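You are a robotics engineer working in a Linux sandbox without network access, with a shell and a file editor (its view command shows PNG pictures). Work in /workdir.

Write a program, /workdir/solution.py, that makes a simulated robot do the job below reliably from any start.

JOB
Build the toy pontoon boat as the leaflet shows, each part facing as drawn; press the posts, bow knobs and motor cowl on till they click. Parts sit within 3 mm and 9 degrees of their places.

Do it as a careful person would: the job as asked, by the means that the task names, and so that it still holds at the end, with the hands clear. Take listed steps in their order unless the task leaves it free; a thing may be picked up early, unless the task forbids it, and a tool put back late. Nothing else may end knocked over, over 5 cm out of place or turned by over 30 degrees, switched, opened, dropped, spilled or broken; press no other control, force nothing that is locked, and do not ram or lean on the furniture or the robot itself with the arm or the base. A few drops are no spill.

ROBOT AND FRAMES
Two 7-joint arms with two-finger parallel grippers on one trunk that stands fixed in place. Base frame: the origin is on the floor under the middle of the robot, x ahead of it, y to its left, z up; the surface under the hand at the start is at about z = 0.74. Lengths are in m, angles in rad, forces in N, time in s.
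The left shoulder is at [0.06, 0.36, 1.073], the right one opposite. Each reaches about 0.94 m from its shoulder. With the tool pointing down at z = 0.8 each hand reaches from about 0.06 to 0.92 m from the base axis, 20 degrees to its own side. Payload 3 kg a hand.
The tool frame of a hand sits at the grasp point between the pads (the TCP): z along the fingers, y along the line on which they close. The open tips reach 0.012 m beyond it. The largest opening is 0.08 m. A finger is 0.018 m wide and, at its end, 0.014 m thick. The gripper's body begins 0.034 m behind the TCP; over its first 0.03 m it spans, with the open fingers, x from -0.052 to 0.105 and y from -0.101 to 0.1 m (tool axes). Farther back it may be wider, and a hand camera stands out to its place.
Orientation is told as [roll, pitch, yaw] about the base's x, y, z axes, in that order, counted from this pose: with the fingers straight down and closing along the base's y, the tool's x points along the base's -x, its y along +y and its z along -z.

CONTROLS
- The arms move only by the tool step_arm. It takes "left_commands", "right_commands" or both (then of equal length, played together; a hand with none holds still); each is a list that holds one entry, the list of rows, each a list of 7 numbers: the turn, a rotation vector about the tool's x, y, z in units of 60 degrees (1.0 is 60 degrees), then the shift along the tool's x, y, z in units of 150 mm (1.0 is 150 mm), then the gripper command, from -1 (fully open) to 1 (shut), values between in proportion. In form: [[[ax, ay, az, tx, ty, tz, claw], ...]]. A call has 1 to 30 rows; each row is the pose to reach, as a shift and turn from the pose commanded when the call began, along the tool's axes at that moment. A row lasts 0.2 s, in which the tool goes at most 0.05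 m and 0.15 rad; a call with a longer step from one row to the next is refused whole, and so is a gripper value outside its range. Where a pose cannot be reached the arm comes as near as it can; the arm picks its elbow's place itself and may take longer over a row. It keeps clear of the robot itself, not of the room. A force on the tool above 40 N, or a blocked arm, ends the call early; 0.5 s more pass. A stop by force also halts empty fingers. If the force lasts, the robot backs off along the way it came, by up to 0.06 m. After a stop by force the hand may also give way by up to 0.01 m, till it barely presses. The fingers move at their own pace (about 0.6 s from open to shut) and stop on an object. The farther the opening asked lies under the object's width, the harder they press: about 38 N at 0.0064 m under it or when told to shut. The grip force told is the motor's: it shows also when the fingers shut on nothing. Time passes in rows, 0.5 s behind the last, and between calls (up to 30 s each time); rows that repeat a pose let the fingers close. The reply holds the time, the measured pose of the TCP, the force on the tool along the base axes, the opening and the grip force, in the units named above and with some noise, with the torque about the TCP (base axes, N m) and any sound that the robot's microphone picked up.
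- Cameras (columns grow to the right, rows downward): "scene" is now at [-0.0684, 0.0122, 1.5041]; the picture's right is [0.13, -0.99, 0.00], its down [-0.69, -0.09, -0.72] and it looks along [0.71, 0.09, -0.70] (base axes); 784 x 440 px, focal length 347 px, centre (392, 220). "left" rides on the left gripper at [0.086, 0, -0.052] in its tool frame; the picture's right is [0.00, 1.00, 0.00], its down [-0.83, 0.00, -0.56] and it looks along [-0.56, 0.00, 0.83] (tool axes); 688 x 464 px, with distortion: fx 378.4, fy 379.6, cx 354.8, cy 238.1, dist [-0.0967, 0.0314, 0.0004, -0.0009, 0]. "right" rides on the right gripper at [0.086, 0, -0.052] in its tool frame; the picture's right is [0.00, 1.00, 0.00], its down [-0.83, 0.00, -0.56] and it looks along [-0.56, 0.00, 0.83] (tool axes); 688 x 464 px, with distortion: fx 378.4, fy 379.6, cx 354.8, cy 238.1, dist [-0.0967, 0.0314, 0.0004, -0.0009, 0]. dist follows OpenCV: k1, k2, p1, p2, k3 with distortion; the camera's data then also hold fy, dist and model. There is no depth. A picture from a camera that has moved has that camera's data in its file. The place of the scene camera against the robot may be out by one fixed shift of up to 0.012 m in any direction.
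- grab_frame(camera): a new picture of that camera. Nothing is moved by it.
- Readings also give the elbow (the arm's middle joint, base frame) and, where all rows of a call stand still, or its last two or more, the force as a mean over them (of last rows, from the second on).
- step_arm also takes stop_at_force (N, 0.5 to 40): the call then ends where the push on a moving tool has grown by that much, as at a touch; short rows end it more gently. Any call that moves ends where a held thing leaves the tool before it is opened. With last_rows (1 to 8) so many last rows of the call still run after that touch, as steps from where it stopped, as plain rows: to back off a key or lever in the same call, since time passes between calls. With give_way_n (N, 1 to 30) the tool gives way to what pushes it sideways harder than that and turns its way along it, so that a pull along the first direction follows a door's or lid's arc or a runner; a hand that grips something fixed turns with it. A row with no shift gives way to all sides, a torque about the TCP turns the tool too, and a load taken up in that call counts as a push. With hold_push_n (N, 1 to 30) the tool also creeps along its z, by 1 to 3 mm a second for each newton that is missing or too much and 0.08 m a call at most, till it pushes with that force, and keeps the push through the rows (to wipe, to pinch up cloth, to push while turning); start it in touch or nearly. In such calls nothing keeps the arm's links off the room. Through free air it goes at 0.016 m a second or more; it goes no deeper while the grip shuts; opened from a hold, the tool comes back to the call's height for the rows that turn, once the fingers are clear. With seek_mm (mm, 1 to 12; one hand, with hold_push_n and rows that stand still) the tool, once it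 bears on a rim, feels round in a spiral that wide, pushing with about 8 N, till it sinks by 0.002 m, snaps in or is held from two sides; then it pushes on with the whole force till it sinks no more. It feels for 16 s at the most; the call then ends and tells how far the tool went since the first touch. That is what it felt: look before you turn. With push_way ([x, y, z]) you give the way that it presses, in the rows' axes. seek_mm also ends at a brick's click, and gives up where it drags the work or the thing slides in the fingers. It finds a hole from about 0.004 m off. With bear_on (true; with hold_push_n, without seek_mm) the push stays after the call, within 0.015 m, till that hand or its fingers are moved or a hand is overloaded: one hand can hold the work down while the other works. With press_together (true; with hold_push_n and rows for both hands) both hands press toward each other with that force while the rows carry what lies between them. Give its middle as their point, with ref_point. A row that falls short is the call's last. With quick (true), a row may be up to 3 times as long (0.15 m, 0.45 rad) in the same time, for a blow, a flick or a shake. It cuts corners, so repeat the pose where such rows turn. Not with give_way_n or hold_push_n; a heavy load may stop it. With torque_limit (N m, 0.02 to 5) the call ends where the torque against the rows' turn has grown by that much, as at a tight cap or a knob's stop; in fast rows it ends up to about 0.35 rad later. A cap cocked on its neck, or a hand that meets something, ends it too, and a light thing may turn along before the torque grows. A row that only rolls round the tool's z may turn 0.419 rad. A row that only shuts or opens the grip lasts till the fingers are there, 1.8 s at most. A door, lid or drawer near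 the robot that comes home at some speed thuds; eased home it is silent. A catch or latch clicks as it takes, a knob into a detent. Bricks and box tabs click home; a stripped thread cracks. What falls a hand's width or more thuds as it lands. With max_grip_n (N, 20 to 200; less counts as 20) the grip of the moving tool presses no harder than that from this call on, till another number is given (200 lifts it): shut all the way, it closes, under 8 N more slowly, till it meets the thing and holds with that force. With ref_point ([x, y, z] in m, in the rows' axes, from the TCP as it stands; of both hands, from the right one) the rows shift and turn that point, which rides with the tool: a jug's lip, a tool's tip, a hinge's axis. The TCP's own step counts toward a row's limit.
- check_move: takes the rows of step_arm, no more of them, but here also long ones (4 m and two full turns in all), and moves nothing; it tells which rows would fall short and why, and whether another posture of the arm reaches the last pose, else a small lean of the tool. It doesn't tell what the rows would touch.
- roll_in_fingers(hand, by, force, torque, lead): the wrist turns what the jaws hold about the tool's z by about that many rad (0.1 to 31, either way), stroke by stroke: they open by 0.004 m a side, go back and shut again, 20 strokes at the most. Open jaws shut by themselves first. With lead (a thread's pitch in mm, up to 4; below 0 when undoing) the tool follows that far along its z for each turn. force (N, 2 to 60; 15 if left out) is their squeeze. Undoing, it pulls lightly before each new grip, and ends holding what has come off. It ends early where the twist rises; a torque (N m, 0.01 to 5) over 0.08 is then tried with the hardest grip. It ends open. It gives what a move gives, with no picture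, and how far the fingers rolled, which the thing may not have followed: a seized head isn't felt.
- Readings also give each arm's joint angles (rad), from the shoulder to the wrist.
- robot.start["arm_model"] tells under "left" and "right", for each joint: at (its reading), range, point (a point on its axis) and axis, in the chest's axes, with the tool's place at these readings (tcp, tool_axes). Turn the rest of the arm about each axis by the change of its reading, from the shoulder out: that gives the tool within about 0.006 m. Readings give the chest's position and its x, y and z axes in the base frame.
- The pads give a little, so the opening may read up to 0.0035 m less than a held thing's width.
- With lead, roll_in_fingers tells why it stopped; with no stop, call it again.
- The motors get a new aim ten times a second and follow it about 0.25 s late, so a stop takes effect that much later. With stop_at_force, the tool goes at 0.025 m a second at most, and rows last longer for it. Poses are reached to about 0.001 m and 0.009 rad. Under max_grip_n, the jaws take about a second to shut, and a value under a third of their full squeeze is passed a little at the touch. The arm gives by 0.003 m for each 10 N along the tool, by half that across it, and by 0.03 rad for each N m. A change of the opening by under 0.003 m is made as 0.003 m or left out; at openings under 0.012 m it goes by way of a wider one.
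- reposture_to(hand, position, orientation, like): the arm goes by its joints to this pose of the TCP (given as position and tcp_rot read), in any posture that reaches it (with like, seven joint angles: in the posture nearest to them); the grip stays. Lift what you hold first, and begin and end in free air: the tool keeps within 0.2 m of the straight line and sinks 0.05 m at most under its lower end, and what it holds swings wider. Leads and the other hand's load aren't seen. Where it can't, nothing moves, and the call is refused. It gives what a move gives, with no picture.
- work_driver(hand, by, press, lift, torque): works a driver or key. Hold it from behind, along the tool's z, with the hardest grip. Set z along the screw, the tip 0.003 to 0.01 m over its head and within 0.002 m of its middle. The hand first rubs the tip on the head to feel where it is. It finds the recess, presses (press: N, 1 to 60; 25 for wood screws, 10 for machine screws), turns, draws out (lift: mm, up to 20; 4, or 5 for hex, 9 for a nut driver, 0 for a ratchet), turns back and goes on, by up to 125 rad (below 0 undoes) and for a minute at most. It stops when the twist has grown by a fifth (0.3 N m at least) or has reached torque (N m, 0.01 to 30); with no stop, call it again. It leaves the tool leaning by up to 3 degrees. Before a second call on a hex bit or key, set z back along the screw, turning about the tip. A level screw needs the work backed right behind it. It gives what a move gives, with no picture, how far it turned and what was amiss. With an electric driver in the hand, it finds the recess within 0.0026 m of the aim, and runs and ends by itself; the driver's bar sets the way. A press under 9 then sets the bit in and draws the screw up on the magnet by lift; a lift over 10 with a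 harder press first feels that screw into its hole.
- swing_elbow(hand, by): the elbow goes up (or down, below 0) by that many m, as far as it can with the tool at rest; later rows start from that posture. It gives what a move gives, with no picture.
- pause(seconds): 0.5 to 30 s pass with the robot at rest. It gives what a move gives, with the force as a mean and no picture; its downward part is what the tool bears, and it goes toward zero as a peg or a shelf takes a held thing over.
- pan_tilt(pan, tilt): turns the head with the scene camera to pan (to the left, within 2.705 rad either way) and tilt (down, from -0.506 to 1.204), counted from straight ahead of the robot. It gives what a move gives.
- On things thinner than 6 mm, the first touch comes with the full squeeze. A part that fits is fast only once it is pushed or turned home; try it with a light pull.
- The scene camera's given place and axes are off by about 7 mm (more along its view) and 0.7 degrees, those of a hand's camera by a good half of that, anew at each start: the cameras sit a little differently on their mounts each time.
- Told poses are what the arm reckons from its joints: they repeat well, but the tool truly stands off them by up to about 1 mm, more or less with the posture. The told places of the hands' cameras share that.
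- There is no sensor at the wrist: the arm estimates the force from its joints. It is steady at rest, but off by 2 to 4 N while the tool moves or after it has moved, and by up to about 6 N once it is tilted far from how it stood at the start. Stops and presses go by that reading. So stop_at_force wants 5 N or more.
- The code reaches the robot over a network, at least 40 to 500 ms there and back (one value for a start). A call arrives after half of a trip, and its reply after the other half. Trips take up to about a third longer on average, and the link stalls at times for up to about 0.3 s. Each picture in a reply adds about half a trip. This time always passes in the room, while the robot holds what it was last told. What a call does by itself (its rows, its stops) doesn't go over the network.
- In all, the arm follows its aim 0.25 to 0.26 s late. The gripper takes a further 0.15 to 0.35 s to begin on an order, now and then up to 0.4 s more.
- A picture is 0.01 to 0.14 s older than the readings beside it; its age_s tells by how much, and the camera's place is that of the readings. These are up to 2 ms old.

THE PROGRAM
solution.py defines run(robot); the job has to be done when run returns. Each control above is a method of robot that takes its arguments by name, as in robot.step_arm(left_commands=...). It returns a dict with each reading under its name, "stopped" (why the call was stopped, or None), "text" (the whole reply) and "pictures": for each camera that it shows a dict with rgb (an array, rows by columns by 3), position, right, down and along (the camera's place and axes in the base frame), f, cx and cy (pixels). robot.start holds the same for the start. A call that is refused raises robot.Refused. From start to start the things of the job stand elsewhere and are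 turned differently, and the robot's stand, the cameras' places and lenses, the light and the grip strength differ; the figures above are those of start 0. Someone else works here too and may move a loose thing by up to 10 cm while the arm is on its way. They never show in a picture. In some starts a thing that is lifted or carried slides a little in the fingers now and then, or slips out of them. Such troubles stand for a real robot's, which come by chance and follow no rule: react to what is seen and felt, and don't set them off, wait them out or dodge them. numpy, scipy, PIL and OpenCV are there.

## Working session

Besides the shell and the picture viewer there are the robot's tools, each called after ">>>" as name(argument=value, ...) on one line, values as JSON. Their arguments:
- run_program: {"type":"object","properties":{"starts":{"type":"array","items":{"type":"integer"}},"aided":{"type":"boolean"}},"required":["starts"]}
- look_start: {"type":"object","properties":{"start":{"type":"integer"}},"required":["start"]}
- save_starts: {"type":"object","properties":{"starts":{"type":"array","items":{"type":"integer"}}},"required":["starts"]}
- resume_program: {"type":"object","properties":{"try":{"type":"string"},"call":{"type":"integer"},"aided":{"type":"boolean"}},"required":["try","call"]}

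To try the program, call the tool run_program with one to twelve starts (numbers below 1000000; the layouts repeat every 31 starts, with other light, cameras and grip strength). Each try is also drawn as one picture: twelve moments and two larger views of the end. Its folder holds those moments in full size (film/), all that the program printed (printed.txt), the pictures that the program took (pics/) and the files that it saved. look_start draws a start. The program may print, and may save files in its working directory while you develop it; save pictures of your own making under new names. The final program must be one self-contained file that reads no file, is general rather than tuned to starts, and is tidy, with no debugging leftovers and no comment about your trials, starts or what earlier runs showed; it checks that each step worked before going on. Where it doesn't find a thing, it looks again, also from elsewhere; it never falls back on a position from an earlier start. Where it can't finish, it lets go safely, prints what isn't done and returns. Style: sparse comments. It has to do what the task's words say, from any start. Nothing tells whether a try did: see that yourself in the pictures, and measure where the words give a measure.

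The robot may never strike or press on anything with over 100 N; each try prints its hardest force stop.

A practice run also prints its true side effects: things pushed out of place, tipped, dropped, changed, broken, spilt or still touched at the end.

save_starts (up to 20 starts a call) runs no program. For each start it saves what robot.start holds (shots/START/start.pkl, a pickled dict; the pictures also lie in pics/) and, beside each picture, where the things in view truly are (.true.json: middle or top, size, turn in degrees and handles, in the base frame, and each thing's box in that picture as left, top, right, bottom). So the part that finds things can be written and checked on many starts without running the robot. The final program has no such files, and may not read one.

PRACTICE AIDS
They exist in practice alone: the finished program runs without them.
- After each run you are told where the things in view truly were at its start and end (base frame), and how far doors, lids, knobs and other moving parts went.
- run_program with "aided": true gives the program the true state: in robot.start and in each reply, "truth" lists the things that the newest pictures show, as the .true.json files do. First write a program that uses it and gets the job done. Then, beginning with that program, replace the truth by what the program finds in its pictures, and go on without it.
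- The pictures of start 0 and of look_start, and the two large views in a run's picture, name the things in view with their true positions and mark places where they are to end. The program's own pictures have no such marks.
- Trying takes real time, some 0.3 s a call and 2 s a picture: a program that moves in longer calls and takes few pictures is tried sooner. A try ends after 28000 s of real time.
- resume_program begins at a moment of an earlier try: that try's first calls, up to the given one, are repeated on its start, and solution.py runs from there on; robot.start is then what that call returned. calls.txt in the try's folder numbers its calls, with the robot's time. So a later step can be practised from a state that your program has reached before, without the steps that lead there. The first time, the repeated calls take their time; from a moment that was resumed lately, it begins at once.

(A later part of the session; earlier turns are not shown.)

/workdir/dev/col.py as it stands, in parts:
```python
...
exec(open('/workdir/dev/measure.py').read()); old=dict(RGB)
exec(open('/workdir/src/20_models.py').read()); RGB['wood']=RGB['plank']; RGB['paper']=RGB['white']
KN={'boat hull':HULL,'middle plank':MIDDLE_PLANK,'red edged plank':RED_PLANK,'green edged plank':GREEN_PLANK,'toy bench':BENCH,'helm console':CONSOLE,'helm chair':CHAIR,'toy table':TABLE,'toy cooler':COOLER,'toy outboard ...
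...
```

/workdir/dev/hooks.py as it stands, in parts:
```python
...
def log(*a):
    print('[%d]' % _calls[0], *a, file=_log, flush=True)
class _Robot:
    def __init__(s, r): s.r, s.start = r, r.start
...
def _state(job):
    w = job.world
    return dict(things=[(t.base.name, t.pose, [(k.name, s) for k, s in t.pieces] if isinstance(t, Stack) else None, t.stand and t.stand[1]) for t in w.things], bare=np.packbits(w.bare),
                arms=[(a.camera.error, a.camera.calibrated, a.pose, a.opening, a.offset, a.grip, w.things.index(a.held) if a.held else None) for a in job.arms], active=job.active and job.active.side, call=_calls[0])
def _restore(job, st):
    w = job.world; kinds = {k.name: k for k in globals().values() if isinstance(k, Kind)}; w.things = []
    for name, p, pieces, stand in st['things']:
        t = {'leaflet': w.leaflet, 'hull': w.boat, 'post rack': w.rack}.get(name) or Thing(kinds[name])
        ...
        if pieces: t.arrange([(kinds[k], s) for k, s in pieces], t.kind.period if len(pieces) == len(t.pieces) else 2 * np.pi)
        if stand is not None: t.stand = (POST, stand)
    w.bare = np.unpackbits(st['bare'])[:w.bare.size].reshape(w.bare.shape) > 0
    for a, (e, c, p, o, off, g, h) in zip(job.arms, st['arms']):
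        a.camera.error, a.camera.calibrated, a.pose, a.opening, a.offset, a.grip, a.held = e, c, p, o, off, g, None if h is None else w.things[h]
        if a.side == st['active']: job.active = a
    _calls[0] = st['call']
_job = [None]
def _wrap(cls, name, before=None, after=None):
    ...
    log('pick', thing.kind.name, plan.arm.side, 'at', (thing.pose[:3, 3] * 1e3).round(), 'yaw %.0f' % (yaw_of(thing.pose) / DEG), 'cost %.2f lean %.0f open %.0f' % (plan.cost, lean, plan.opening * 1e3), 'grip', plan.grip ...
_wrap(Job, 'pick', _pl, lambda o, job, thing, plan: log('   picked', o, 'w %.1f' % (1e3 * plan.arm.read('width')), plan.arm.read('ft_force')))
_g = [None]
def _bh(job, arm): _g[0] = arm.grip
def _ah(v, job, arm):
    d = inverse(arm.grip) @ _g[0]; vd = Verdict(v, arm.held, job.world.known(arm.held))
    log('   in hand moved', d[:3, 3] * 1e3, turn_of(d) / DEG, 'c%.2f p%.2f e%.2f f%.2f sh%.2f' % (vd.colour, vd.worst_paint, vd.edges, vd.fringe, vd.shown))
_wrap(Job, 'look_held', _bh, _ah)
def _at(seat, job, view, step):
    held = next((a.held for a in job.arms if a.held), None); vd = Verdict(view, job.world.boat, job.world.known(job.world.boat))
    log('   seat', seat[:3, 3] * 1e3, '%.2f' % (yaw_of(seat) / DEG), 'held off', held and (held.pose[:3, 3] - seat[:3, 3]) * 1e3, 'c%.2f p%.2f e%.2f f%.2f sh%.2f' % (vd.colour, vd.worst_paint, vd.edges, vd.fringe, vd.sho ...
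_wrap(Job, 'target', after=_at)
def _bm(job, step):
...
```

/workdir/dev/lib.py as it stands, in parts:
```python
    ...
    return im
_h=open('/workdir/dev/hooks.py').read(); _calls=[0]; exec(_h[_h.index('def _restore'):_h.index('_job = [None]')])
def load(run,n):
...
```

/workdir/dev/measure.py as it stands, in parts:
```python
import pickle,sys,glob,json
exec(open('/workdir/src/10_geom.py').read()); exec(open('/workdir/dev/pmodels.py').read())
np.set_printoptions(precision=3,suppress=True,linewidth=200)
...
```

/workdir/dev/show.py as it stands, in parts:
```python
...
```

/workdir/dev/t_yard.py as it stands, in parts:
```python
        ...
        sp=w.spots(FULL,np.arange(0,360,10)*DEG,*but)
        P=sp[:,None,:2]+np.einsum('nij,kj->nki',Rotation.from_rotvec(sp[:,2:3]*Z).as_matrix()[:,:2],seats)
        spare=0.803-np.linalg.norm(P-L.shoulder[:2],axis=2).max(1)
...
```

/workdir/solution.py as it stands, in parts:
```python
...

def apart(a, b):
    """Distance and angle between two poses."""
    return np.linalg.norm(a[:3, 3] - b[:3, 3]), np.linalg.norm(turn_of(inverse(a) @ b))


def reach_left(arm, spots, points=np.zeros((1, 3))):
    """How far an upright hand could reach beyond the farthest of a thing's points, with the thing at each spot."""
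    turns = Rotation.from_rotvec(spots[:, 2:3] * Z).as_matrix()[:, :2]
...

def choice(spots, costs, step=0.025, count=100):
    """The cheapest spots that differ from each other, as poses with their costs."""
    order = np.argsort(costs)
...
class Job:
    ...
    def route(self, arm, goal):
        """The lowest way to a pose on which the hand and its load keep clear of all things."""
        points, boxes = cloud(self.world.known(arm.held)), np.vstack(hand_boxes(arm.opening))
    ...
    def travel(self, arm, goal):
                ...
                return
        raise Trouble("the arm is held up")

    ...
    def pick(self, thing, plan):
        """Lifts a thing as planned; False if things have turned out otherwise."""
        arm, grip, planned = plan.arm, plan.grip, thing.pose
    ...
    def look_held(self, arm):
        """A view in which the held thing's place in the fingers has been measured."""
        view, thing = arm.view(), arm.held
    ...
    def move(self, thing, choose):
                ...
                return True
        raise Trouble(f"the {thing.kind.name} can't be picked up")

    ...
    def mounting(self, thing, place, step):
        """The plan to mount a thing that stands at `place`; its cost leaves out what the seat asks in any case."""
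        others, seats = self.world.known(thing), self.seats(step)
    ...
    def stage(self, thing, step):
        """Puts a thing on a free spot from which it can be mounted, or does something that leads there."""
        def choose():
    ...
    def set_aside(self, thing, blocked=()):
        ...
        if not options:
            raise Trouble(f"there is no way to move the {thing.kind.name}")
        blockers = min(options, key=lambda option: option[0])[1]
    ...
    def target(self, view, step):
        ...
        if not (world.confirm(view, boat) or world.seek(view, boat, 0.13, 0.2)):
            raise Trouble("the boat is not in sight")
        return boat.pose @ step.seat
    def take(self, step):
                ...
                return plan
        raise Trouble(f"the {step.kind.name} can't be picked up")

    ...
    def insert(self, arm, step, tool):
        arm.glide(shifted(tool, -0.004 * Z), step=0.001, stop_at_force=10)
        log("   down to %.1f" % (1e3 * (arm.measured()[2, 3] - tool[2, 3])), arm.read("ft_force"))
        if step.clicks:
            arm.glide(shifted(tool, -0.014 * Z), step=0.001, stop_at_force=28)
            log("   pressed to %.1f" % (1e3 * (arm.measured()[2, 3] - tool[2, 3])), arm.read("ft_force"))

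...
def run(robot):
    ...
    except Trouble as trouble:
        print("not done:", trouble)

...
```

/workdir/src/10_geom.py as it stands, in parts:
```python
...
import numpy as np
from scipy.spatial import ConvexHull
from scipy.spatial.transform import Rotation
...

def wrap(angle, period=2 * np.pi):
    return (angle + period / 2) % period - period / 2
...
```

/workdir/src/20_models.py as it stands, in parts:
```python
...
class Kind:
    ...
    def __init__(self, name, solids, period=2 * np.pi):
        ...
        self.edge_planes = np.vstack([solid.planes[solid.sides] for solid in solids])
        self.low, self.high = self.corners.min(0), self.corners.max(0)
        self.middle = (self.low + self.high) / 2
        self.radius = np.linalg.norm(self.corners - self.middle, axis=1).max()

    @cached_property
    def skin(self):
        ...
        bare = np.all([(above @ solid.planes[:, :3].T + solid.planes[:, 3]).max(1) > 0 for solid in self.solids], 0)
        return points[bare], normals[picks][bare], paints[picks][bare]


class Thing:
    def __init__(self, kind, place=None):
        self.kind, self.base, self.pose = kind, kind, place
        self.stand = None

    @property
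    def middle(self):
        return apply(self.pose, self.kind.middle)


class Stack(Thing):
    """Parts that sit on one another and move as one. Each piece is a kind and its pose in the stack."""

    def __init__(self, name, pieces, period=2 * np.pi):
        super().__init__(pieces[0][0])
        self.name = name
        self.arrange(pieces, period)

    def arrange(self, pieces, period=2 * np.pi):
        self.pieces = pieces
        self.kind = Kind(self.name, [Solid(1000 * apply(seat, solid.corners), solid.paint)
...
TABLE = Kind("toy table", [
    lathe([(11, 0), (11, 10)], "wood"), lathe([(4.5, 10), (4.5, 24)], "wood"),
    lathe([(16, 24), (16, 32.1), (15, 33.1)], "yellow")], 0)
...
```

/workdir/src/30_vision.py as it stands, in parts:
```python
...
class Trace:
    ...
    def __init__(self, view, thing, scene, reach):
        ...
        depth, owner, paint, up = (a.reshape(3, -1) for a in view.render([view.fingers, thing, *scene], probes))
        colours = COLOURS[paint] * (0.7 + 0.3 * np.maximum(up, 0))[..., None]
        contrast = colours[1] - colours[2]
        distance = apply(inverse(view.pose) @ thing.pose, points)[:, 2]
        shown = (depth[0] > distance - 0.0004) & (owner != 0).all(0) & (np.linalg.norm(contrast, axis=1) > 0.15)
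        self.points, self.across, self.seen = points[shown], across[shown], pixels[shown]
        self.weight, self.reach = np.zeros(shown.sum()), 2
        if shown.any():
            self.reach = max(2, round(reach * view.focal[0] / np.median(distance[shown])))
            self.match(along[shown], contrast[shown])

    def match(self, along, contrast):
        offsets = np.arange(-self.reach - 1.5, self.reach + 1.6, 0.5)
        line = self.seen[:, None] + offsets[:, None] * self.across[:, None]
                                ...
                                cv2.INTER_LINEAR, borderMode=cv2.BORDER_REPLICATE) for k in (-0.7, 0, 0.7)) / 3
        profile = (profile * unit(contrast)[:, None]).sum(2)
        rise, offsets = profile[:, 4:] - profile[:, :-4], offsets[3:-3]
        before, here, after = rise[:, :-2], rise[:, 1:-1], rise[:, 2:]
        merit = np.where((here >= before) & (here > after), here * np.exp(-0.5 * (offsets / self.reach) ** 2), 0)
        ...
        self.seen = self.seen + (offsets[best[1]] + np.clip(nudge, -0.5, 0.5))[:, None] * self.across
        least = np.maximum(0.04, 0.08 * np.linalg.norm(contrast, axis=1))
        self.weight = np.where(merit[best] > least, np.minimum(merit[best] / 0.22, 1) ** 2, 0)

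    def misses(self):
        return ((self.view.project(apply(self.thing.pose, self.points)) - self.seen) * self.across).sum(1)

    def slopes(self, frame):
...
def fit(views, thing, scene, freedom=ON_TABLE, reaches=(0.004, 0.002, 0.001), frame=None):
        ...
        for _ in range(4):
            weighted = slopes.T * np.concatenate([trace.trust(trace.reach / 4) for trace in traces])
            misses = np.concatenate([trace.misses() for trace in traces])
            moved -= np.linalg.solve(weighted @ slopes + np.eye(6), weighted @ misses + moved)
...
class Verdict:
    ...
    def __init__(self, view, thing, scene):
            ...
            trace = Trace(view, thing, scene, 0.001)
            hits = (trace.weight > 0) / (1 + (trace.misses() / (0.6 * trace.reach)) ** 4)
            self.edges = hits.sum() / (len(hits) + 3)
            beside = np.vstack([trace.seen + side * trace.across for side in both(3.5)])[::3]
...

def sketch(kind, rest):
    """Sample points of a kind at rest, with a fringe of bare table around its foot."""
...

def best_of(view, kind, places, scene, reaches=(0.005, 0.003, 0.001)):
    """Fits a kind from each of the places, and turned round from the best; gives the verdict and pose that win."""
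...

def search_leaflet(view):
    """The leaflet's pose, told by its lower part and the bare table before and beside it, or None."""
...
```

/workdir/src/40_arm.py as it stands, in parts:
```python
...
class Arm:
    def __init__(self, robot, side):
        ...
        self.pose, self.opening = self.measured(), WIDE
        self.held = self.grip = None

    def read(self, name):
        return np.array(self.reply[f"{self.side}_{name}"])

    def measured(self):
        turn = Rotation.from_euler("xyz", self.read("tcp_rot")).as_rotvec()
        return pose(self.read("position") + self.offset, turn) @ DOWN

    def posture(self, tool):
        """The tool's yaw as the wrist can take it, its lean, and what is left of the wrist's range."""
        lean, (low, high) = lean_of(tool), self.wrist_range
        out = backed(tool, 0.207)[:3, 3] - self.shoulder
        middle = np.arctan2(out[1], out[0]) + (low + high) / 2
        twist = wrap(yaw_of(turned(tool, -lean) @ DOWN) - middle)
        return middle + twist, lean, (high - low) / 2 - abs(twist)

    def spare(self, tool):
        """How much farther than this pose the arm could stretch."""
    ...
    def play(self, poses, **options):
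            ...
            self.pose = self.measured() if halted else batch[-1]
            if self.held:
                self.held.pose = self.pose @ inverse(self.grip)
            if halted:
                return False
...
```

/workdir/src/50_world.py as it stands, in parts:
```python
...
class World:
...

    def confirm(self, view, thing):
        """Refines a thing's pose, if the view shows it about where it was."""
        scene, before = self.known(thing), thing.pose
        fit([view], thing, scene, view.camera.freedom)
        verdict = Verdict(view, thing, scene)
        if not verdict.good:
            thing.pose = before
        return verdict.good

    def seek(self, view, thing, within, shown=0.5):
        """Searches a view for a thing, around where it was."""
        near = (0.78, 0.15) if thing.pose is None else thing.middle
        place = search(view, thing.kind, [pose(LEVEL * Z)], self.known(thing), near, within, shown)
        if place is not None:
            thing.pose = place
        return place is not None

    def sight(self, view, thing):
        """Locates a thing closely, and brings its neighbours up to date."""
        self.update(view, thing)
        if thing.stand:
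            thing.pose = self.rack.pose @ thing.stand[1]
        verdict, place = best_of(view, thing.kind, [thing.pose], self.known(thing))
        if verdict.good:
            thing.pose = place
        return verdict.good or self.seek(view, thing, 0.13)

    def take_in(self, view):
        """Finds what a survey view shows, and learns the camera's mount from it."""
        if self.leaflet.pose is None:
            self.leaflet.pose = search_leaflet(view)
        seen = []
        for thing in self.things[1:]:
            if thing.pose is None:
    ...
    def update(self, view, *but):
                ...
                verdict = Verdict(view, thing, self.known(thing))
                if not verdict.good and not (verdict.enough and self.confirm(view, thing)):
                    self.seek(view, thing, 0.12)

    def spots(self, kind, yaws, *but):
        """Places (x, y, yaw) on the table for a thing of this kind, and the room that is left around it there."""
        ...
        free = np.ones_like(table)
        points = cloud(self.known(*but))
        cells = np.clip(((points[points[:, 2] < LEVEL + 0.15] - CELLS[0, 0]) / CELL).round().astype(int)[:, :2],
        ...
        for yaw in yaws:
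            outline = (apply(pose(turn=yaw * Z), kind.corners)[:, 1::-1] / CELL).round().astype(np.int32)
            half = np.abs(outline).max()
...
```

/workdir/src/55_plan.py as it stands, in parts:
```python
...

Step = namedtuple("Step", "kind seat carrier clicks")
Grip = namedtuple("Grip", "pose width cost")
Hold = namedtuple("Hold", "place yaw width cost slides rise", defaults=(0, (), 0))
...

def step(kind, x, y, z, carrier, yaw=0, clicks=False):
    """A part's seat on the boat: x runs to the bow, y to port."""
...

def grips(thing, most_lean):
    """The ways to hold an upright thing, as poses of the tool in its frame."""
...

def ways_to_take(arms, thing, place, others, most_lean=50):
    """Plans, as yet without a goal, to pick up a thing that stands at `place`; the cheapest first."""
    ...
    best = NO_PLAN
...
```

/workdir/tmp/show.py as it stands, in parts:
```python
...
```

View /workdir/tmp/m.png

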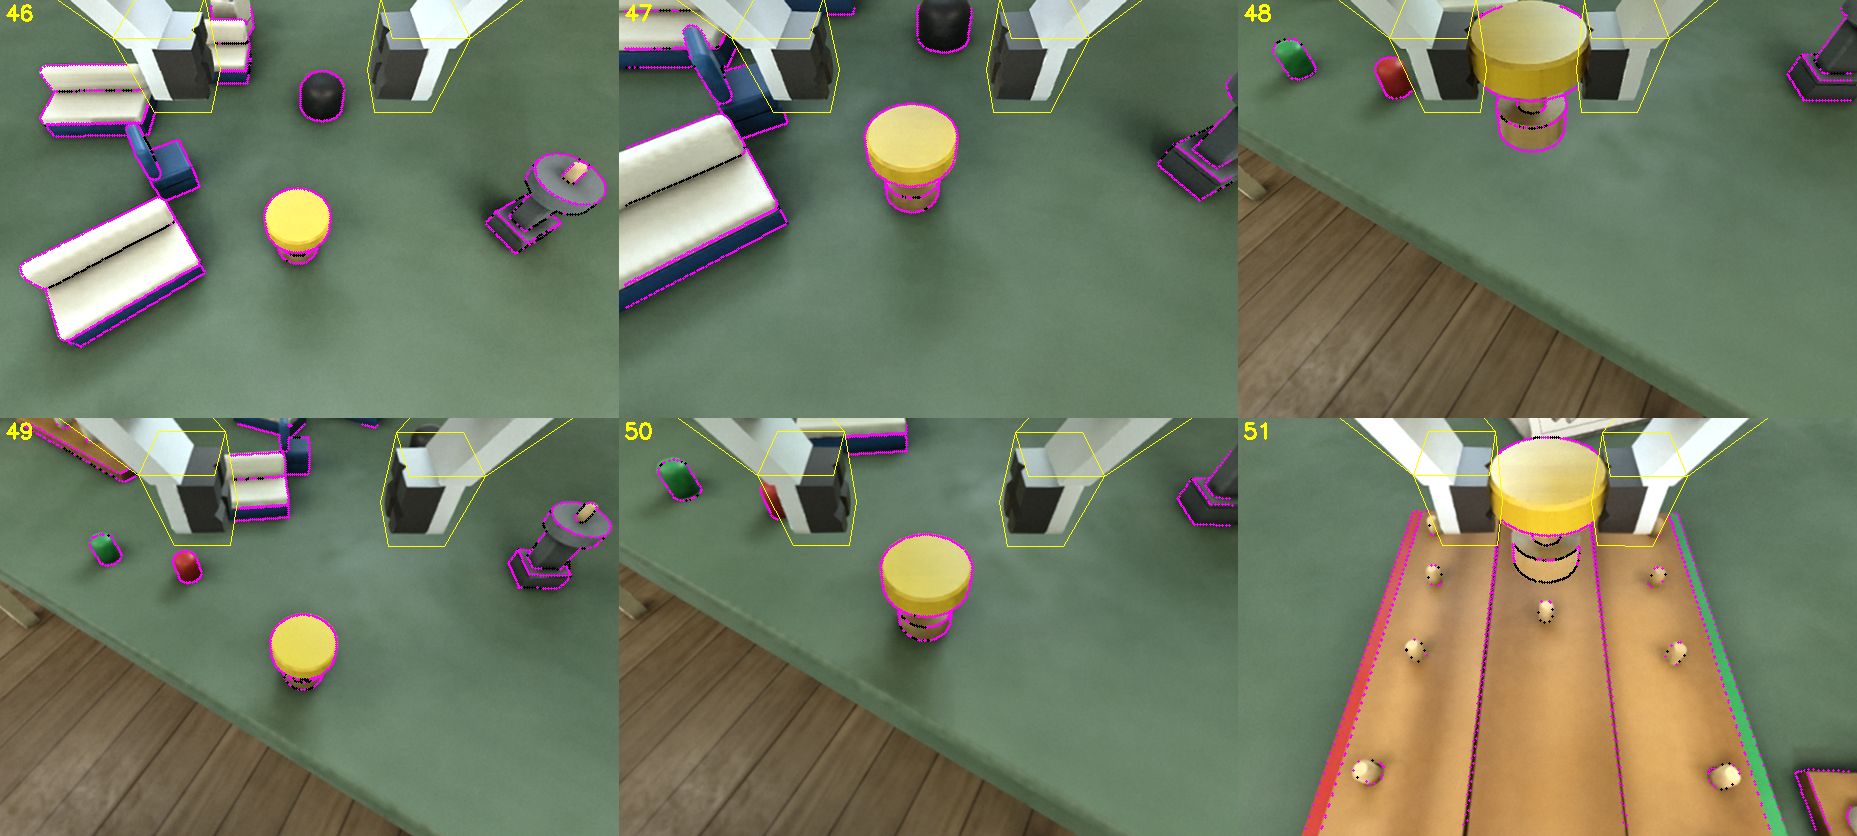

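```bash
cd /workdir
cat > /tmp/t6.py <<'EOF'
exec(open('/workdir/dev/lib.py').read())
ims=[]
def crop(n,t,r=70):
    job,arm,v=load(13,n); th=t(job,arm); c=v.project(th.middle).astype(int); c=np.clip(c,r,v.size-r)
    im=np.clip(v.rgb*[112,135,112]-12,0,255).astype(np.uint8)[c[1]-r:c[1]+r,c[0]-r:c[0]+r][::-1,::-1,::-1]
    ims.append(cv2.resize(im,(480,480),interpolation=cv2.INTER_CUBIC))
crop(51,lambda j,a:a.held,100); crop(48,lambda j,a:a.held,100); crop(46,lambda j,a:next(t for t in j.world.things if t.kind is OUTBOARD))
sheet(ims,3)
EOF
python3 /tmp/t6.py
```

```text
(no output)
```

View /workdir/tmp/m.png

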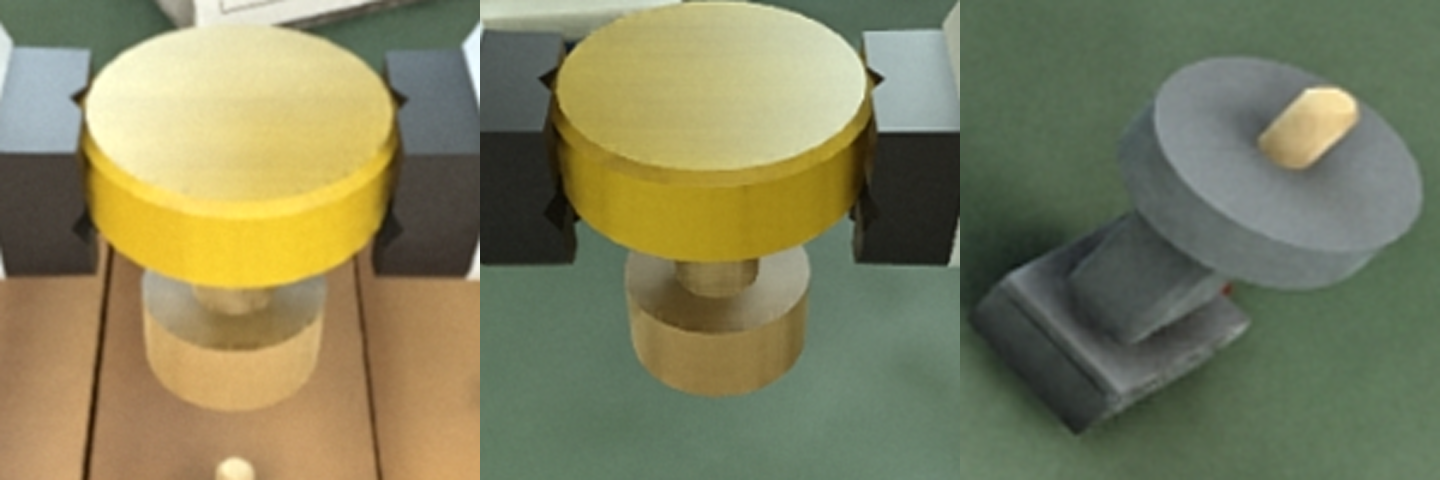

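```bash
cd /workdir && cp -r src tmp/src_v1 && cat > dev/t_verd.py <<'EOF'
exec(open('/workdir/dev/lib.py').read())
from collections import defaultdict
res=defaultdict(list); run=int(sys.argv[1])
for n in range(int(sys.argv[2]),int(sys.argv[3])):
    job,arm,v=load(run,n); w=job.world
    for t in w.known(w.leaflet):
        sc=w.known(t)
        if Verdict(v,t,sc).shown<0.3 and t is not w.boat: continue
        p=t.pose
        if t is arm.held: fit([v],t,sc,(.001,.001,0,.005,.01,.02),frame=v.tool)
        else: fit([v],t,sc)
        vd=Verdict(v,t,sc)
        if vd.enough:
            f=Thing(t.kind,pose(t.middle,np.pi*Z)@shifted(t.pose,-t.middle)); fit([v],f,sc); 
            res[t.kind.name].append((vd.colour,vd.edges,vd.fringe,vd.score,vd.worst_paint,vd.good,1e3*np.linalg.norm(p[:3,3]-t.pose[:3,3]),vd.score-Verdict(v,f,sc).score if t.kind.period>4 and t is not arm.held else 9))
        t.pose=p
for k,r in res.items():
    r=np.array(r); print('%-18s n%2d good %.2f'%(k,len(r),r[:,5].mean()),'min c e f s p',r[:,:5].min(0).round(2),'med',np.median(r[:,:5],0).round(2),'move max %.1f'%r[:,6].max(),'flip',np.sort(r[:,7])[:3].round(2))
EOF
timeout 280 python3 dev/t_verd.py 13 14 52 > tmp/a.txt & sleep 3
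python3 - <<'EOF'
v=open('/workdir/src/30_vision.py').read()
v=v.replace('''        colours = COLOURS[paint] * (0.7 + 0.3 * np.maximum(up, 0))[..., None]
        contrast = colours[1] - colours[2]
''','''        colours = COLOURS[paint]
        distinct = np.linalg.norm(colours[1] - colours[2], axis=1)
''')
v=v.replace('''(owner != 0).all(0) & (np.linalg.norm(contrast, axis=1) > 0.15)''','''(owner != 0).all(0) & (distinct + 0.3 * abs(up[1] - up[2]) > 0.15)''')
v=v.replace('''        self.weight, self.reach = np.zeros(shown.sum()), 2
''','''        self.weight, self.plain, self.reach = np.zeros(shown.sum()), np.clip(distinct[shown] / 0.5, 0.3, 1), 2
''').replace('self.match(along[shown], contrast[shown])','self.match(along[shown], colours[1, shown], colours[2, shown])')
v=v.replace('''    def match(self, along, contrast):
''','''    def match(self, along, ahead, behind):
        """Looks across each edge for the change between two colours, either of which may lie in shade."""
''')
v=v.replace('''        profile = (profile * unit(contrast)[:, None]).sum(2)
        rise, offsets = profile[:, 4:] - profile[:, :-4], offsets[3:-3]
''','''        contrasts = unit(np.array([ahead - 0.75 * behind, 0.75 * ahead - behind]))
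        rise, offsets = np.einsum("nsc,knc->kns", profile[:, 4:] - profile[:, :-4], contrasts).max(0), offsets[3:-3]
''').replace('''0.08 * np.linalg.norm(contrast, axis=1))
        self.weight = np.where(merit[best] > least, np.minimum(merit[best] / 0.22, 1) ** 2, 0)''','''0.07 * np.linalg.norm(ahead - behind, axis=1))
        self.weight = np.where(merit[best] > least, np.minimum(merit[best] / 0.22, self.plain ** 0.5) ** 2, 0)''')
v=v.replace('self.edges = hits.sum() / (len(hits) + 3)','self.edges = hits @ trace.plain / (trace.plain.sum() + 3)')
v=v.replace('''            weighted = slopes.T * np.concatenate([trace.trust(trace.reach / 4) for trace in traces])
''','''            trust = np.concatenate([trace.trust(trace.reach / 4) for trace in traces])
            weighted = slopes.T * trust / max(1, trust.sum() / 60)
''')
open('/workdir/src/30_vision.py','w').write(v)
m=open('/workdir/src/20_models.py').read()
m=m.replace('lathe([(11, 0), (11, 10)], "wood"), lathe([(4.5, 10), (4.5, 24)], "wood")','lathe([(11, 0), (11, 10)], "pale"), lathe([(4.5, 10), (4.5, 24)], "pale")')
open('/workdir/src/20_models.py','w').write(m)
EOF
timeout 280 python3 dev/t_verd.py 13 14 52 > tmp/b.txt; wait; cat tmp/a.txt; echo; cat tmp/b.txt
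```

```text
hull               n18 good 1.00 min c e f s p [0.67 0.68 0.47 1.8  0.5 ] med [0.92 0.84 0.89 2.13 0.74] move max 1.9 flip [0.05 0.09 0.12]
canopy             n 3 good 1.00 min c e f s p [0.93 0.8  0.61 2.13 0.83] med [0.96 0.84 0.92 2.24 0.95] move max 0.8 flip [9. 9. 9.]
green edged plank  n11 good 1.00 min c e f s p [0.77 0.9  0.9  2.22 0.41] med [0.91 0.93 0.98 2.33 0.59] move max 0.8 flip [0.89 0.96 0.99]
middle plank       n 7 good 1.00 min c e f s p [0.58 0.82 0.4  1.87 0.32] med [0.88 0.94 1.   2.07 0.45] move max 1.2 flip [-0.    0.01  0.01]
post rack          n 3 good 1.00 min c e f s p [0.73 0.8  0.7  2.11 0.61] med [0.95 0.84 0.77 2.12 0.93] move max 0.8 flip [9. 9. 9.]
green bow knob     n 5 good 1.00 min c e f s p [0.78 0.79 0.88 2.05 0.79] med [0.98 0.85 0.94 2.28 0.98] move max 2.2 flip [9. 9. 9.]
red edged plank    n 5 good 1.00 min c e f s p [0.6  0.82 0.89 1.92 0.55] med [0.86 0.89 0.99 2.21 0.6 ] move max 1.8 flip [0.76 0.78 0.79]
cooler             n10 good 1.00 min c e f s p [0.72 0.85 0.63 2.13 0.64] med [0.89 0.95 0.76 2.19 0.86] move max 1.1 flip [9. 9. 9.]
outboard           n 6 good 1.00 min c e f s p [0.79 0.59 0.88 2.02 0.63] med [0.92 0.66 0.94 2.03 0.91] move max 1.4 flip [0.02 0.07 0.15]
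motor cowl         n 6 good 1.00 min c e f s p [0.78 0.78 0.92 2.09 0.78] med [0.86 0.91 0.98 2.27 0.86] move max 0.7 flip [9. 9. 9.]
bench              n12 good 1.00 min c e f s p [0.87 0.73 0.68 2.02 0.8 ] med [0.93 0.83 0.89 2.2  0.88] move max 3.1 flip [0.12 0.15 0.25]
toy table          n 8 good 0.88 min c e f s p [0.64 0.47 0.84 1.63 0.57] med [0.88 0.78 0.9  2.09 0.76] move max 1.0 flip [9. 9. 9.]
helm console       n 1 good 1.00 min c e f s p [0.65 0.94 0.77 1.97 0.34] med [0.65 0.94 0.77 1.97 0.34] move max 0.6 flip [0.73]
red bow knob       n 5 good 1.00 min c e f s p [0.95 0.92 0.87 2.37 0.95] med [0.99 0.94 0.94 2.39 0.99] move max 1.0 flip [9. 9. 9.]
helm chair         n 3 good 1.00 min c e f s p [0.91 0.75 0.87 2.15 0.91] med [0.92 0.81 0.91 2.17 0.92] move max 0.7 flip [0.36 0.38 0.42]

hull               n18 good 1.00 min c e f s p [0.67 0.75 0.57 1.94 0.5 ] med [0.92 0.93 0.88 2.26 0.74] move max 1.8 flip [0.03 0.08 0.1 ]
canopy             n 3 good 1.00 min c e f s p [0.93 0.83 0.62 2.16 0.83] med [0.96 0.88 0.93 2.26 0.95] move max 0.8 flip [9. 9. 9.]
green edged plank  n11 good 1.00 min c e f s p [0.77 0.93 0.92 2.21 0.42] med [0.91 0.97 0.98 2.37 0.61] move max 0.6 flip [0.79 0.83 0.84]
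middle plank       n 7 good 0.86 min c e f s p [0.58 0.93 0.4  2.01 0.32] med [0.88 0.97 0.99 2.09 0.45] move max 0.8 flip [-0.01  0.    0.03]
post rack          n 3 good 1.00 min c e f s p [0.73 0.87 0.66 2.05 0.61] med [0.95 0.92 0.77 2.22 0.93] move max 0.8 flip [9. 9. 9.]
green bow knob     n 5 good 1.00 min c e f s p [0.78 0.72 0.87 1.98 0.78] med [0.98 0.86 0.95 2.29 0.98] move max 2.3 flip [9. 9. 9.]
red edged plank    n 5 good 1.00 min c e f s p [0.6  0.94 0.89 2.04 0.55] med [0.86 0.95 0.97 2.25 0.6 ] move max 1.5 flip [0.8  0.81 0.99]
cooler             n10 good 1.00 min c e f s p [0.72 0.91 0.64 2.14 0.64] med [0.89 0.98 0.85 2.28 0.86] move max 0.8 flip [9. 9. 9.]
outboard           n 6 good 1.00 min c e f s p [0.79 0.8  0.89 2.06 0.65] med [0.92 0.84 0.96 2.23 0.89] move max 1.3 flip [-0.01  0.01  0.19]
motor cowl         n 6 good 1.00 min c e f s p [0.78 0.79 0.92 2.1  0.78] med [0.86 0.91 0.98 2.27 0.86] move max 0.7 flip [9. 9. 9.]
bench              n12 good 1.00 min c e f s p [0.88 0.83 0.66 2.2  0.82] med [0.93 0.92 0.92 2.27 0.88] move max 2.8 flip [-0.    0.13  0.28]
toy table          n 8 good 1.00 min c e f s p [0.49 0.92 0.85 1.89 0.19] med [0.76 0.96 0.9  2.18 0.25] move max 1.2 flip [9. 9. 9.]
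helm console       n 1 good 1.00 min c e f s p [0.65 0.93 0.77 1.97 0.34] med [0.65 0.93 0.77 1.97 0.34] move max 0.6 flip [0.66]
red bow knob       n 5 good 1.00 min c e f s p [0.95 0.92 0.87 2.36 0.95] med [0.99 0.93 0.94 2.38 0.99] move max 0.9 flip [9. 9. 9.]
helm chair         n 3 good 1.00 min c e f s p [0.91 0.89 0.87 2.24 0.92] med [0.92 0.9  0.87 2.3  0.92] move max 0.8 flip [0.17 0.39 0.42]
```

```bash
cd /workdir && python3 - <<'EOF'
m=open('/workdir/src/20_models.py').read()
m=m.replace('lathe([(11, 0), (11, 10)], "pale"), lathe([(4.5, 10), (4.5, 24)], "pale")','lathe([(11, 0), (11, 10)], "wood"), lathe([(4.5, 10), (4.5, 24)], "wood")')
open('/workdir/src/20_models.py','w').write(m)
g=open('/workdir/src/10_geom.py').read()
g=g.replace('import ConvexHull','import ConvexHull, KDTree')
open('/workdir/src/10_geom.py','w').write(g)
v=open('/workdir/src/30_vision.py').read()
v=v.replace('''    def misses(self):
        return ((self.view.project(apply(self.thing.pose, self.points)) - self.seen) * self.across).sum(1)
''','''    def pixels(self):
        return self.view.project(apply(self.thing.pose, self.points))

    def misses(self):
        return ((self.pixels() - self.seen) * self.across).sum(1)

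    def hits(self):
        return (self.weight > 0) / (1 + (self.misses() / (0.6 * self.reach)) ** 4)
''').replace('''            hits = (trace.weight > 0) / (1 + (trace.misses() / (0.6 * trace.reach)) ** 4)
            self.edges = hits @''','''            self.edges = trace.hits() @''')
v=v.replace('''def sketch(kind, rest):''','''def evidence(view, thing, rival, scene):
    """How much better a view agrees with a thing than with its rival, in the edges and colours where they differ."""
    traces, total = [Trace(view, each, scene, 0.0007) for each in (thing, rival)], 0
    for sign, (own, other) in ((1, traces), (-1, traces[::-1])):
        alone = KDTree(other.pixels()).query(own.pixels())[0] > 3
        total += sign * (2 * own.hits() * np.sqrt(own.weight * own.plain) - own.plain)[alone].sum()
    corners = np.clip(view.project(apply(thing.pose, thing.kind.corners)), 5, view.size - 6)
    step = max(2, np.ptp(corners, axis=0).max() / 100)
    pixels = np.stack(np.meshgrid(*map(np.arange, corners.min(0), corners.max(0) + 1, (step, step))), -1).reshape(-1, 2)
    own, other = (view.compare([each, view.fingers, *scene], pixels)[2] for each in (thing, rival))
    return total, (own - other).sum() * step / 8


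def sketch(kind, rest):''')
open('/workdir/src/30_vision.py','w').write(v)
EOF
cat > dev/t_duel.py <<'EOF'
exec(open('/workdir/dev/lib.py').read())
from collections import defaultdict
res=defaultdict(list); run=int(sys.argv[1]); last=load(run,int(sys.argv[4]))[0].world
for n in range(int(sys.argv[2]),int(sys.argv[3])):
    job,arm,v=load(run,n); w=job.world
    if n<14: w=last; v.camera.error=[a for a in load(run,14)[0].arms if a.side==arm.side][0].camera.error
    for t in w.known(w.leaflet):
        sc=w.known(t)
        if t.kind.period<3 or t.kind.radius>.1 and t.kind is not MIDDLE_PLANK or t.kind is CANOPY or not Verdict(v,t,sc).enough: continue
        p=t.pose; fr=ON_TABLE
        fit([v],t,sc,fr); out=[]
        for yaw in (np.pi,np.pi/2,-np.pi/2)[:1 if t.kind.radius>.035 else 3]:
            if abs(yaw)>=t.kind.period: continue
            f=Thing(t.kind,pose(t.pose[:3,3],yaw*Z)@shifted(t.pose,-t.pose[:3,3])); fit([v],f,sc,fr); out.append(evidence(v,t,f,sc))
        res[t.kind.name].append('%d:%d%+d'%(n,*min(out,key=sum)))
        t.pose=p
for k,r in res.items(): print(k,' '.join(r))
EOF
timeout 280 python3 dev/t_duel.py 13 1 52 14
```

```text
Traceback (most recent call last):
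  File "/workdir/dev/t_duel.py", line 15, in <module>
    res[t.kind.name].append('%d:%d%+d'%(n,*min(out,key=sum)))
                                           ~~~^^^^^^^^^^^^^
ValueError: min() iterable argument is empty
```

```bash
cd /workdir && sed -i 's/or t.kind is CANOPY or/or t.kind is CANOPY or t is w.rack or/' dev/t_duel.py && timeout 280 python3 dev/t_duel.py 13 1 52 14
```

```text
middle plank 1:14+6 2:36+5 4:52+9 5:52+16 7:27-1 14:37+3 15:0+0 17:21-5 20:40+9 21:52-1 22:351+312 23:8-10 24:38-2
bench 1:62+39 1:48+20 6:2+0 8:82+39 8:61+28 9:53+33 9:53+25 9:91+24 10:67+76 10:140+137 10:106+34 11:119+79 11:114+64 11:152+82 12:78+30 12:128+105 12:68+20 13:71+50 13:115+36 37:35+41 38:140+116 39:97+187 40:50+42 40:111+80 41:57+120 46:111+150 46:13+5 46:211+254 47:4+0 47:117+291 49:58+78
helm chair 1:17+11 8:28+4 9:29+2 10:32+13 11:33+18 12:40+28 13:42+31 46:52+39 47:41+28 49:11+7
cooler 1:43+7 8:40+11 9:56+13 35:214+81 36:232+140 38:336+198 39:322+196 40:183+307 41:139+123 42:205+157 43:167+312 44:176+318 45:207+160
helm console 1:15+10 8:24+11 9:17+16 10:102+49 11:66+42 12:153+95 38:148+49
outboard 8:0+4 10:1+7 11:5+9 13:0+16 35:0+12 36:-7+23 37:-13+38 40:1+4 46:9+19 49:4+7
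```

```bash
cd /workdir && python3 - <<'EOF'
import pickle,numpy as np
s=pickle.load(open('shots/0/start.pkl','rb'))
for side in ('left','right'):
    m=s['arm_model'][side]
    for k in ('at','range','axis','point'): print(side,k,np.round(m[k],2).tolist())
EOF
grep -rh "check_move" runs/00*/printed.txt | head -3; grep -rhi "fall short\|falls short\|short" runs/00*/printed.txt | cut -c1-260 | head -8
```

```text
left at [-0.0, -0.1, 0.06, 2.22, 0.01, 1.02, 0.05]
left range [[-2.86, 2.86], [-1.73, 1.73], [-2.86, 2.86], [0.1, 3.04], [-2.86, 2.86], [-0.58, 3.12], [-3.65, 2.08]]
left axis [[0.0, 0.0, -1.0], [-0.0, 1.0, 0.0], [0.1, 0.0, -1.0], [0.06, 1.0, 0.01], [-0.85, 0.05, 0.52], [0.06, 1.0, 0.0], [-0.0, -0.0, 1.0]]
left point [[0.06, 0.36, 0.0], [0.06, 0.36, 0.0], [0.03, 0.36, 0.31], [0.11, 0.36, 0.32], [0.48, 0.33, 0.19], [0.48, 0.33, 0.19], [0.57, 0.33, 0.09]]
right at [0.27, 0.25, 0.08, 1.9, -0.03, 0.99, 0.37]
right range [[-2.86, 2.86], [-1.73, 1.73], [-2.86, 2.86], [0.1, 3.04], [-2.86, 2.86], [-0.58, 3.12], [-3.65, 2.08]]
right axis [[0.0, 0.0, 1.0], [-0.27, 0.96, 0.0], [0.24, 0.07, 0.97], [-0.35, 0.94, 0.02], [0.78, 0.3, -0.55], [-0.36, 0.93, -0.0], [-0.0, -0.0, -1.0]]
right point [[0.06, -0.36, 0.0], [0.06, -0.36, 0.0], [0.14, -0.34, 0.31], [0.21, -0.31, 0.29], [0.55, -0.18, 0.14], [0.55, -0.18, 0.14], [0.63, -0.15, 0.04]]
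0 {'stopped': None, 'text': 'right hand would fall short: row 12, 13, 14, 15, 16, 17, 18, 19, 20, 21, 22, 23, 24, 25 (row 12: the arm is stretched; short by 0.003 m and 0.0 rad; no clear posture reaches the last pose from here)', 'right hand would fall short':
short [-0.1336  0.0001 -0.0008]
right hand out of reach, approached as far as the arm can: row 12 (row 12: the arm is stretched; short by 0.003 m and 0.0 rad)
20 {'stopped': None, 'text': 'right hand would fall short: row 19, 20, 21, 22, 23, 24, 25 (row 19: the arm is stretched; short by 0.008 m and 0.0 rad; no clear posture reaches the last pose from here)', 'right hand would fall short': 'row 19, 20, 21, 22, 23, 2
short [-0.0674 -0.0001  0.0005]
35 {'stopped': None, 'text': 'right hand would fall short: row 23, 24, 25 (row 23: the arm is stretched; short by 0.011 m and 0.0 rad; no clear posture reaches the last pose from here)', 'right hand would fall short': 'row 23, 24, 25 (row 23: the arm is stretc
short [-0.0318  0.0007  0.0002]
50 {'stopped': None, 'text': 'right hand would fall short: row 24, 25 (row 24: the arm is stretched; short by 0.004 m and 0.0 rad; no clear posture reaches the last pose from here)', 'right hand would fall short': 'row 24, 25 (row 24: the arm is stretched; sho
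```

```bash
cd /workdir && python3 - <<'EOF'
def sub(path, *pairs):
    s=open(path).read()
    for a,b in pairs:
        assert a in s, (path,a)
        s=s.replace(a,b)
    open(path,'w').write(s)
def between(path,a,b,new):
    s=open(path).read(); i=s.index(a); k=s.index(b,i) if b else len(s)
    open(path,'w').write(s[:i]+new+s[k:])
open('/workdir/dev/edit.py','w').write('''def sub(path, *pairs):
    path='/workdir/'+path; s=open(path).read()
    for a,b in pairs:
        assert a in s, (path,a)
        s=s.replace(a,b)
    open(path,'w').write(s)
def between(path,a,b,new):
    path='/workdir/'+path; s=open(path).read(); i=s.index(a); k=s.index(b,i) if b else len(s)
    open(path,'w').write(s[:i]+new+s[k:])
''')
sub('src/10_geom.py',('''        self.low, self.high = self.corners.min(0), self.corners.max(0)


def box''','''        self.low, self.high, self.volume = self.corners.min(0), self.corners.max(0), hull.volume


def box'''),('''def wrap(angle''','''def apart(a, b):
    """Distance and angle between two poses."""
    return np.linalg.norm(a[:3, 3] - b[:3, 3]), np.linalg.norm(turn_of(inverse(a) @ b))


def wrap(angle'''))
sub('src/20_models.py',('''        return points[bare], normals[picks][bare], paints[picks][bare]

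''','''        return points[bare], normals[picks][bare], paints[picks][bare]

    def grounded(self, turn):
        """A turned pose, lifted so that the lowest corner is at z = 0."""
        return shifted(turn, -apply(turn, self.corners)[:, 2].min() * Z)

    @cached_property
    def rests(self):
        """The poses in which it lies still on a level top, each with the tilt from which it falls back there."""
        weight = np.average([(solid.low + solid.high) / 2 for solid in self.solids], 0,
                            [solid.volume for solid in self.solids])
        found = {}
        for level in (X, Y) if self.period else (X,):
            outline = ConvexHull((self.corners - weight) @ np.array([level, Z]).T)
            for ends, (out, up, offset) in zip(outline.points[outline.simplices], outline.equations):
                left, right = np.sort(ends @ (-up, out))
                tipping = np.arctan2(min(-left, right), -offset)
                if tipping > 7 * DEG and (out > -0.01 or self.period > np.pi):
                    turn = pose(turn=np.arctan2(out, -up) * np.cross(Z, level))
                    found.setdefault(tuple(turn[2].round(2)), (self.grounded(turn), tipping))
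        return list(found.values())

'''),('''        self.stand = None

    @property
    def middle(self):
        return apply(self.pose, self.kind.middle)
''','''        self.stand, self.lost, self.fallen = None, False, False

    @property
    def middle(self):
        return apply(self.pose, self.kind.middle)

    @property
    def upright(self):
        return self.pose[2, 2] > 0.97
'''))
sub('src/30_vision.py',('    return total, (own - other).sum() * step / 8','    return total + (own - other).sum() * step / 8'))
between('src/30_vision.py','def best_of(','def search_leaflet','''def best_of(view, kind, places, scene, margin=0):
    """Fits a kind from each of the places, and turned round from the best, which only a clear margin beats."""
    def fitted(place):
        thing = Thing(kind, place)
        fit([view], thing, scene, view.camera.freedom, (0.005, 0.003, 0.001))
        return thing

    def merit(thing):
        verdict = Verdict(view, thing, scene)
        return verdict.score + verdict.sure
    best, *rivals = sorted(map(fitted, places), key=merit, reverse=True)
    yaws = (np.pi, np.pi / 2, -np.pi / 2)[:1 if kind.radius > 0.035 else 3]
    rivals = rivals[:4] + [fitted(pose(best.middle, yaw * Z) @ shifted(best.pose, -best.middle))
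                           for yaw in yaws if abs(yaw) < kind.period or not best.upright]
    for rival in rivals:
        if np.linalg.norm(rival.middle - best.middle) < kind.radius and evidence(view, best, rival, scene) < -margin:
            best = rival
    return best.pose, Verdict(view, best, scene)


def search(view, kind, rests, scene, near, within, shown):
    """The pose of a thing of this kind that the view shows apart from `scene`, or None."""
    maps = view.unexplained(scene)
    places = [place for rest in rests for place in guesses(view, maps, kind, rest, near, within)]
    if not places:
        return None
    place, verdict = best_of(view, kind, places, scene)
    return place if verdict.sure and verdict.shown > shown else None


''')
sub('src/40_arm.py',('''        self.held = self.grip = None
''','''        self.held = self.grip = None

    def take(self, thing, grip):
        """Shuts the fingers; True if the thing is between them."""
        self.set_opening(0)
        if -0.005 < self.read("width") - grip.width < 0.002:
            self.held, self.grip = thing, grip._replace(width=float(self.read("width")))
        return bool(self.held)

    def follow(self):
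        """Moves the held thing along with the hand, as long as the fingers feel it."""
        thing = self.held
        if thing:
            thing.pose = self.pose @ inverse(self.grip.pose)
            if self.read("width") < min(0.003, self.grip.width / 2):
                self.held, thing.lost, thing.fallen = None, True, True
                raise Trouble(f"the {thing.kind.name} has slipped out")
'''),('''            if self.held:
                self.held.pose = self.pose @ inverse(self.grip)
            if halted''','''            self.follow()
            if halted'''),('''        if self.held:
            self.held.pose = self.pose @ inverse(self.grip)
        return view''','''        self.follow()
        return view'''))
between('src/50_world.py','    def confirm(','    def take_in','''    def confirm(self, view, thing):
        """Refines a thing's pose, if the view shows it about where it was."""
        scene, before = self.known(thing), thing.pose
        fit([view], thing, scene, view.camera.freedom)
        verdict = Verdict(view, thing, scene)
        if not verdict.good:
            thing.pose = before
        return verdict.good

    def seek(self, view, thing, within, shown=0.5, toppled=False):
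        """Searches a view for a thing, around where it was."""
        near = (0.78, 0.15) if thing.pose is None else thing.middle
        rests = [rest for rest, _ in thing.kind.rests] if toppled or thing.fallen else [np.eye(4)]
        place = search(view, thing.kind, [shifted(rest, LEVEL * Z) for rest in rests], self.known(thing),
                       near, within, shown)
        if place is not None:
            thing.pose, thing.stand, thing.lost = place, None, False
        return place is not None

    def sight(self, view, thing):
        """Locates a thing closely, and brings its neighbours up to date."""
        self.update(view, thing)
        if thing.stand is not None:
            thing.pose = self.rack.pose @ thing.stand
        if thing.fallen and self.seek(view, thing, 0.02):
            return
        place, verdict = best_of(view, thing.kind, [thing.pose], self.known(thing), margin=7)
        if verdict.good:
            thing.pose = place
        else:
            thing.lost = not self.seek(view, thing, 0.13)

''')
sub('src/50_world.py',('''                if not verdict.good and not (verdict.enough and self.confirm(view, thing)):
                    self.seek(view, thing, 0.12)
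''','''                if not (verdict.good or verdict.enough and self.confirm(view, thing) or self.seek(view, thing, 0.12)):
                    thing.lost |= verdict.enough and verdict.colour < 0.4
'''),('def spots(self, kind, yaws, *but):','def spots(self, kind, yaws, others):'),('points = cloud(self.known(*but))','points = cloud(others)'),
('''(apply(pose(turn=yaw * Z), kind.corners)''','''(apply(pose(turn=yaw * Z), kind.corners)'''))
between('src/55_plan.py','def grips(','def ways_to_take','''def grips(thing, up, most_lean):
    """The ways to hold a thing from above, as poses of the tool; both they and `up` are in the thing's frame."""
    found, floor = [], (thing.kind.corners @ up).min()
    for hold in HOLDS[thing.base]:
        point = np.array(hold.place) / 1000
        for yaw in np.arange(0, 360, 15) if hold.yaw is None else (hold.yaw, hold.yaw + 180):
            closing = pose(turn=yaw * DEG * Z)[:3, 1]
            if abs(closing @ up) > 0.2:
                continue
            frame, ahead = pose(point), unit(np.cross(up, closing))
            frame[:3, :3] = np.column_stack([ahead, closing, np.cross(ahead, closing)])
            for lean, slide, rise in itertools.product(np.arange(-most_lean, most_lean + 1, 10) * DEG,
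                                                       [0, *hold.slides, *np.negative(hold.slides)], {0, hold.rise}):
                lift = max(0, 1000 * (floor - point @ up) + 14) + 12 * np.cos(lean) + 9 * abs(np.sin(lean)) - 12
                cost = hold.cost + 2 * abs(lean) + 0.003 * abs(slide) / thing.kind.radius + rise / 15
                found.append(Grip(frame @ pose((slide * X - (lift + rise) * Z) / 1000, lean * Y), hold.width / 1000, cost))
    return found


def stances(thing):
    """Poses, with their costs, in which to let go of a thing so that it comes to stand, or nearer to that."""
    if thing.upright:
        return [(np.eye(4), 0)]
    return [(thing.kind.grounded(turned(rest, tilt * axis)), 3 * (1 - rest[2, 2]) + 4 * tilt)
            for rest, tipping in thing.kind.rests if rest[2, 2] > thing.pose[2, 2] + 0.3 or rest[2, 2] > 0.99
            for tilt in np.arange(0, 0.7 * tipping, 5 * DEG) for axis in ((X, -X, Y, -Y) if tilt else (X,))]


def access(arm, thing, place, grip, points):
    """The cost of having the hand about a thing that rests at `place`, and the opening to use there."""
    tool = place @ grip.pose
    fingers, body = hand_boxes(grip.width)
    if abs(tool[2, 1]) > 0.2 or tool[2, 2] > -0.5 or height(body, tool) < 0.004 or height(fingers, tool) < 0.0005:
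        return np.inf, None
    cost = max(arm.strain(tool), arm.strain(shifted(tool, 0.09 * Z)))
    if cost == np.inf:
        return cost, None
    ups = [shifted(tool, up * Z) for up in (0, 0.02, 0.045, 0.08)]
    room = min(height(body, tool), gap(body, grip.pose, thing.kind.corners), *(gap(body, up, points) for up in ups))
    if room < 0.004:
        return np.inf, None
    points = points[points[:, 2] > LEVEL + height(fingers, tool) - 0.0005]
    opening = min(WIDE, grip.width + np.clip(min(gap(fingers, up, points) for up in ups), 0.004, 0.016))
    slack = min((opening - grip.width) / 2, *(gap(hand_boxes(opening)[0], up, points) for up in ups))
    if slack < 0.0015:
        return np.inf, None
    return cost + max(0, 1 - room / 0.015) + 3 * max(0, 1 - slack / 0.006) ** 2, opening


''')
sub('src/55_plan.py',('grips(thing, most_lean)):','grips(thing, place[2, :3], most_lean)):'),('    if not thing.kind.period:\n','    if not thing.kind.period and thing.upright:\n'))
EOF
cat > src/60_job.py <<'EOF'


def reach_left(arm, spots, points=np.zeros((1, 3))):
    """How far an upright hand could reach beyond the farthest of a thing's points, with the thing at each spot."""
    turns = Rotation.from_rotvec(spots[:, 2:3] * Z).as_matrix()[:, :2]
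    places = spots[:, None, :2] + np.einsum("nij,kj->nki", turns, points)
    return 0.8 - np.linalg.norm(places - arm.shoulder[:2], axis=2).max(1)


def choice(spots, costs, step=0.025, count=100):
    """The cheapest spots that differ from each other, as poses with their costs."""
    order = np.argsort(costs)
    _, firsts = np.unique(np.column_stack([spots[order, :2] // step, spots[order, 2]]), axis=0, return_index=True)
    return [(pose((*spots[i, :2], LEVEL), spots[i, 2] * Z), costs[i]) for i in order[np.sort(firsts)[:count]]]


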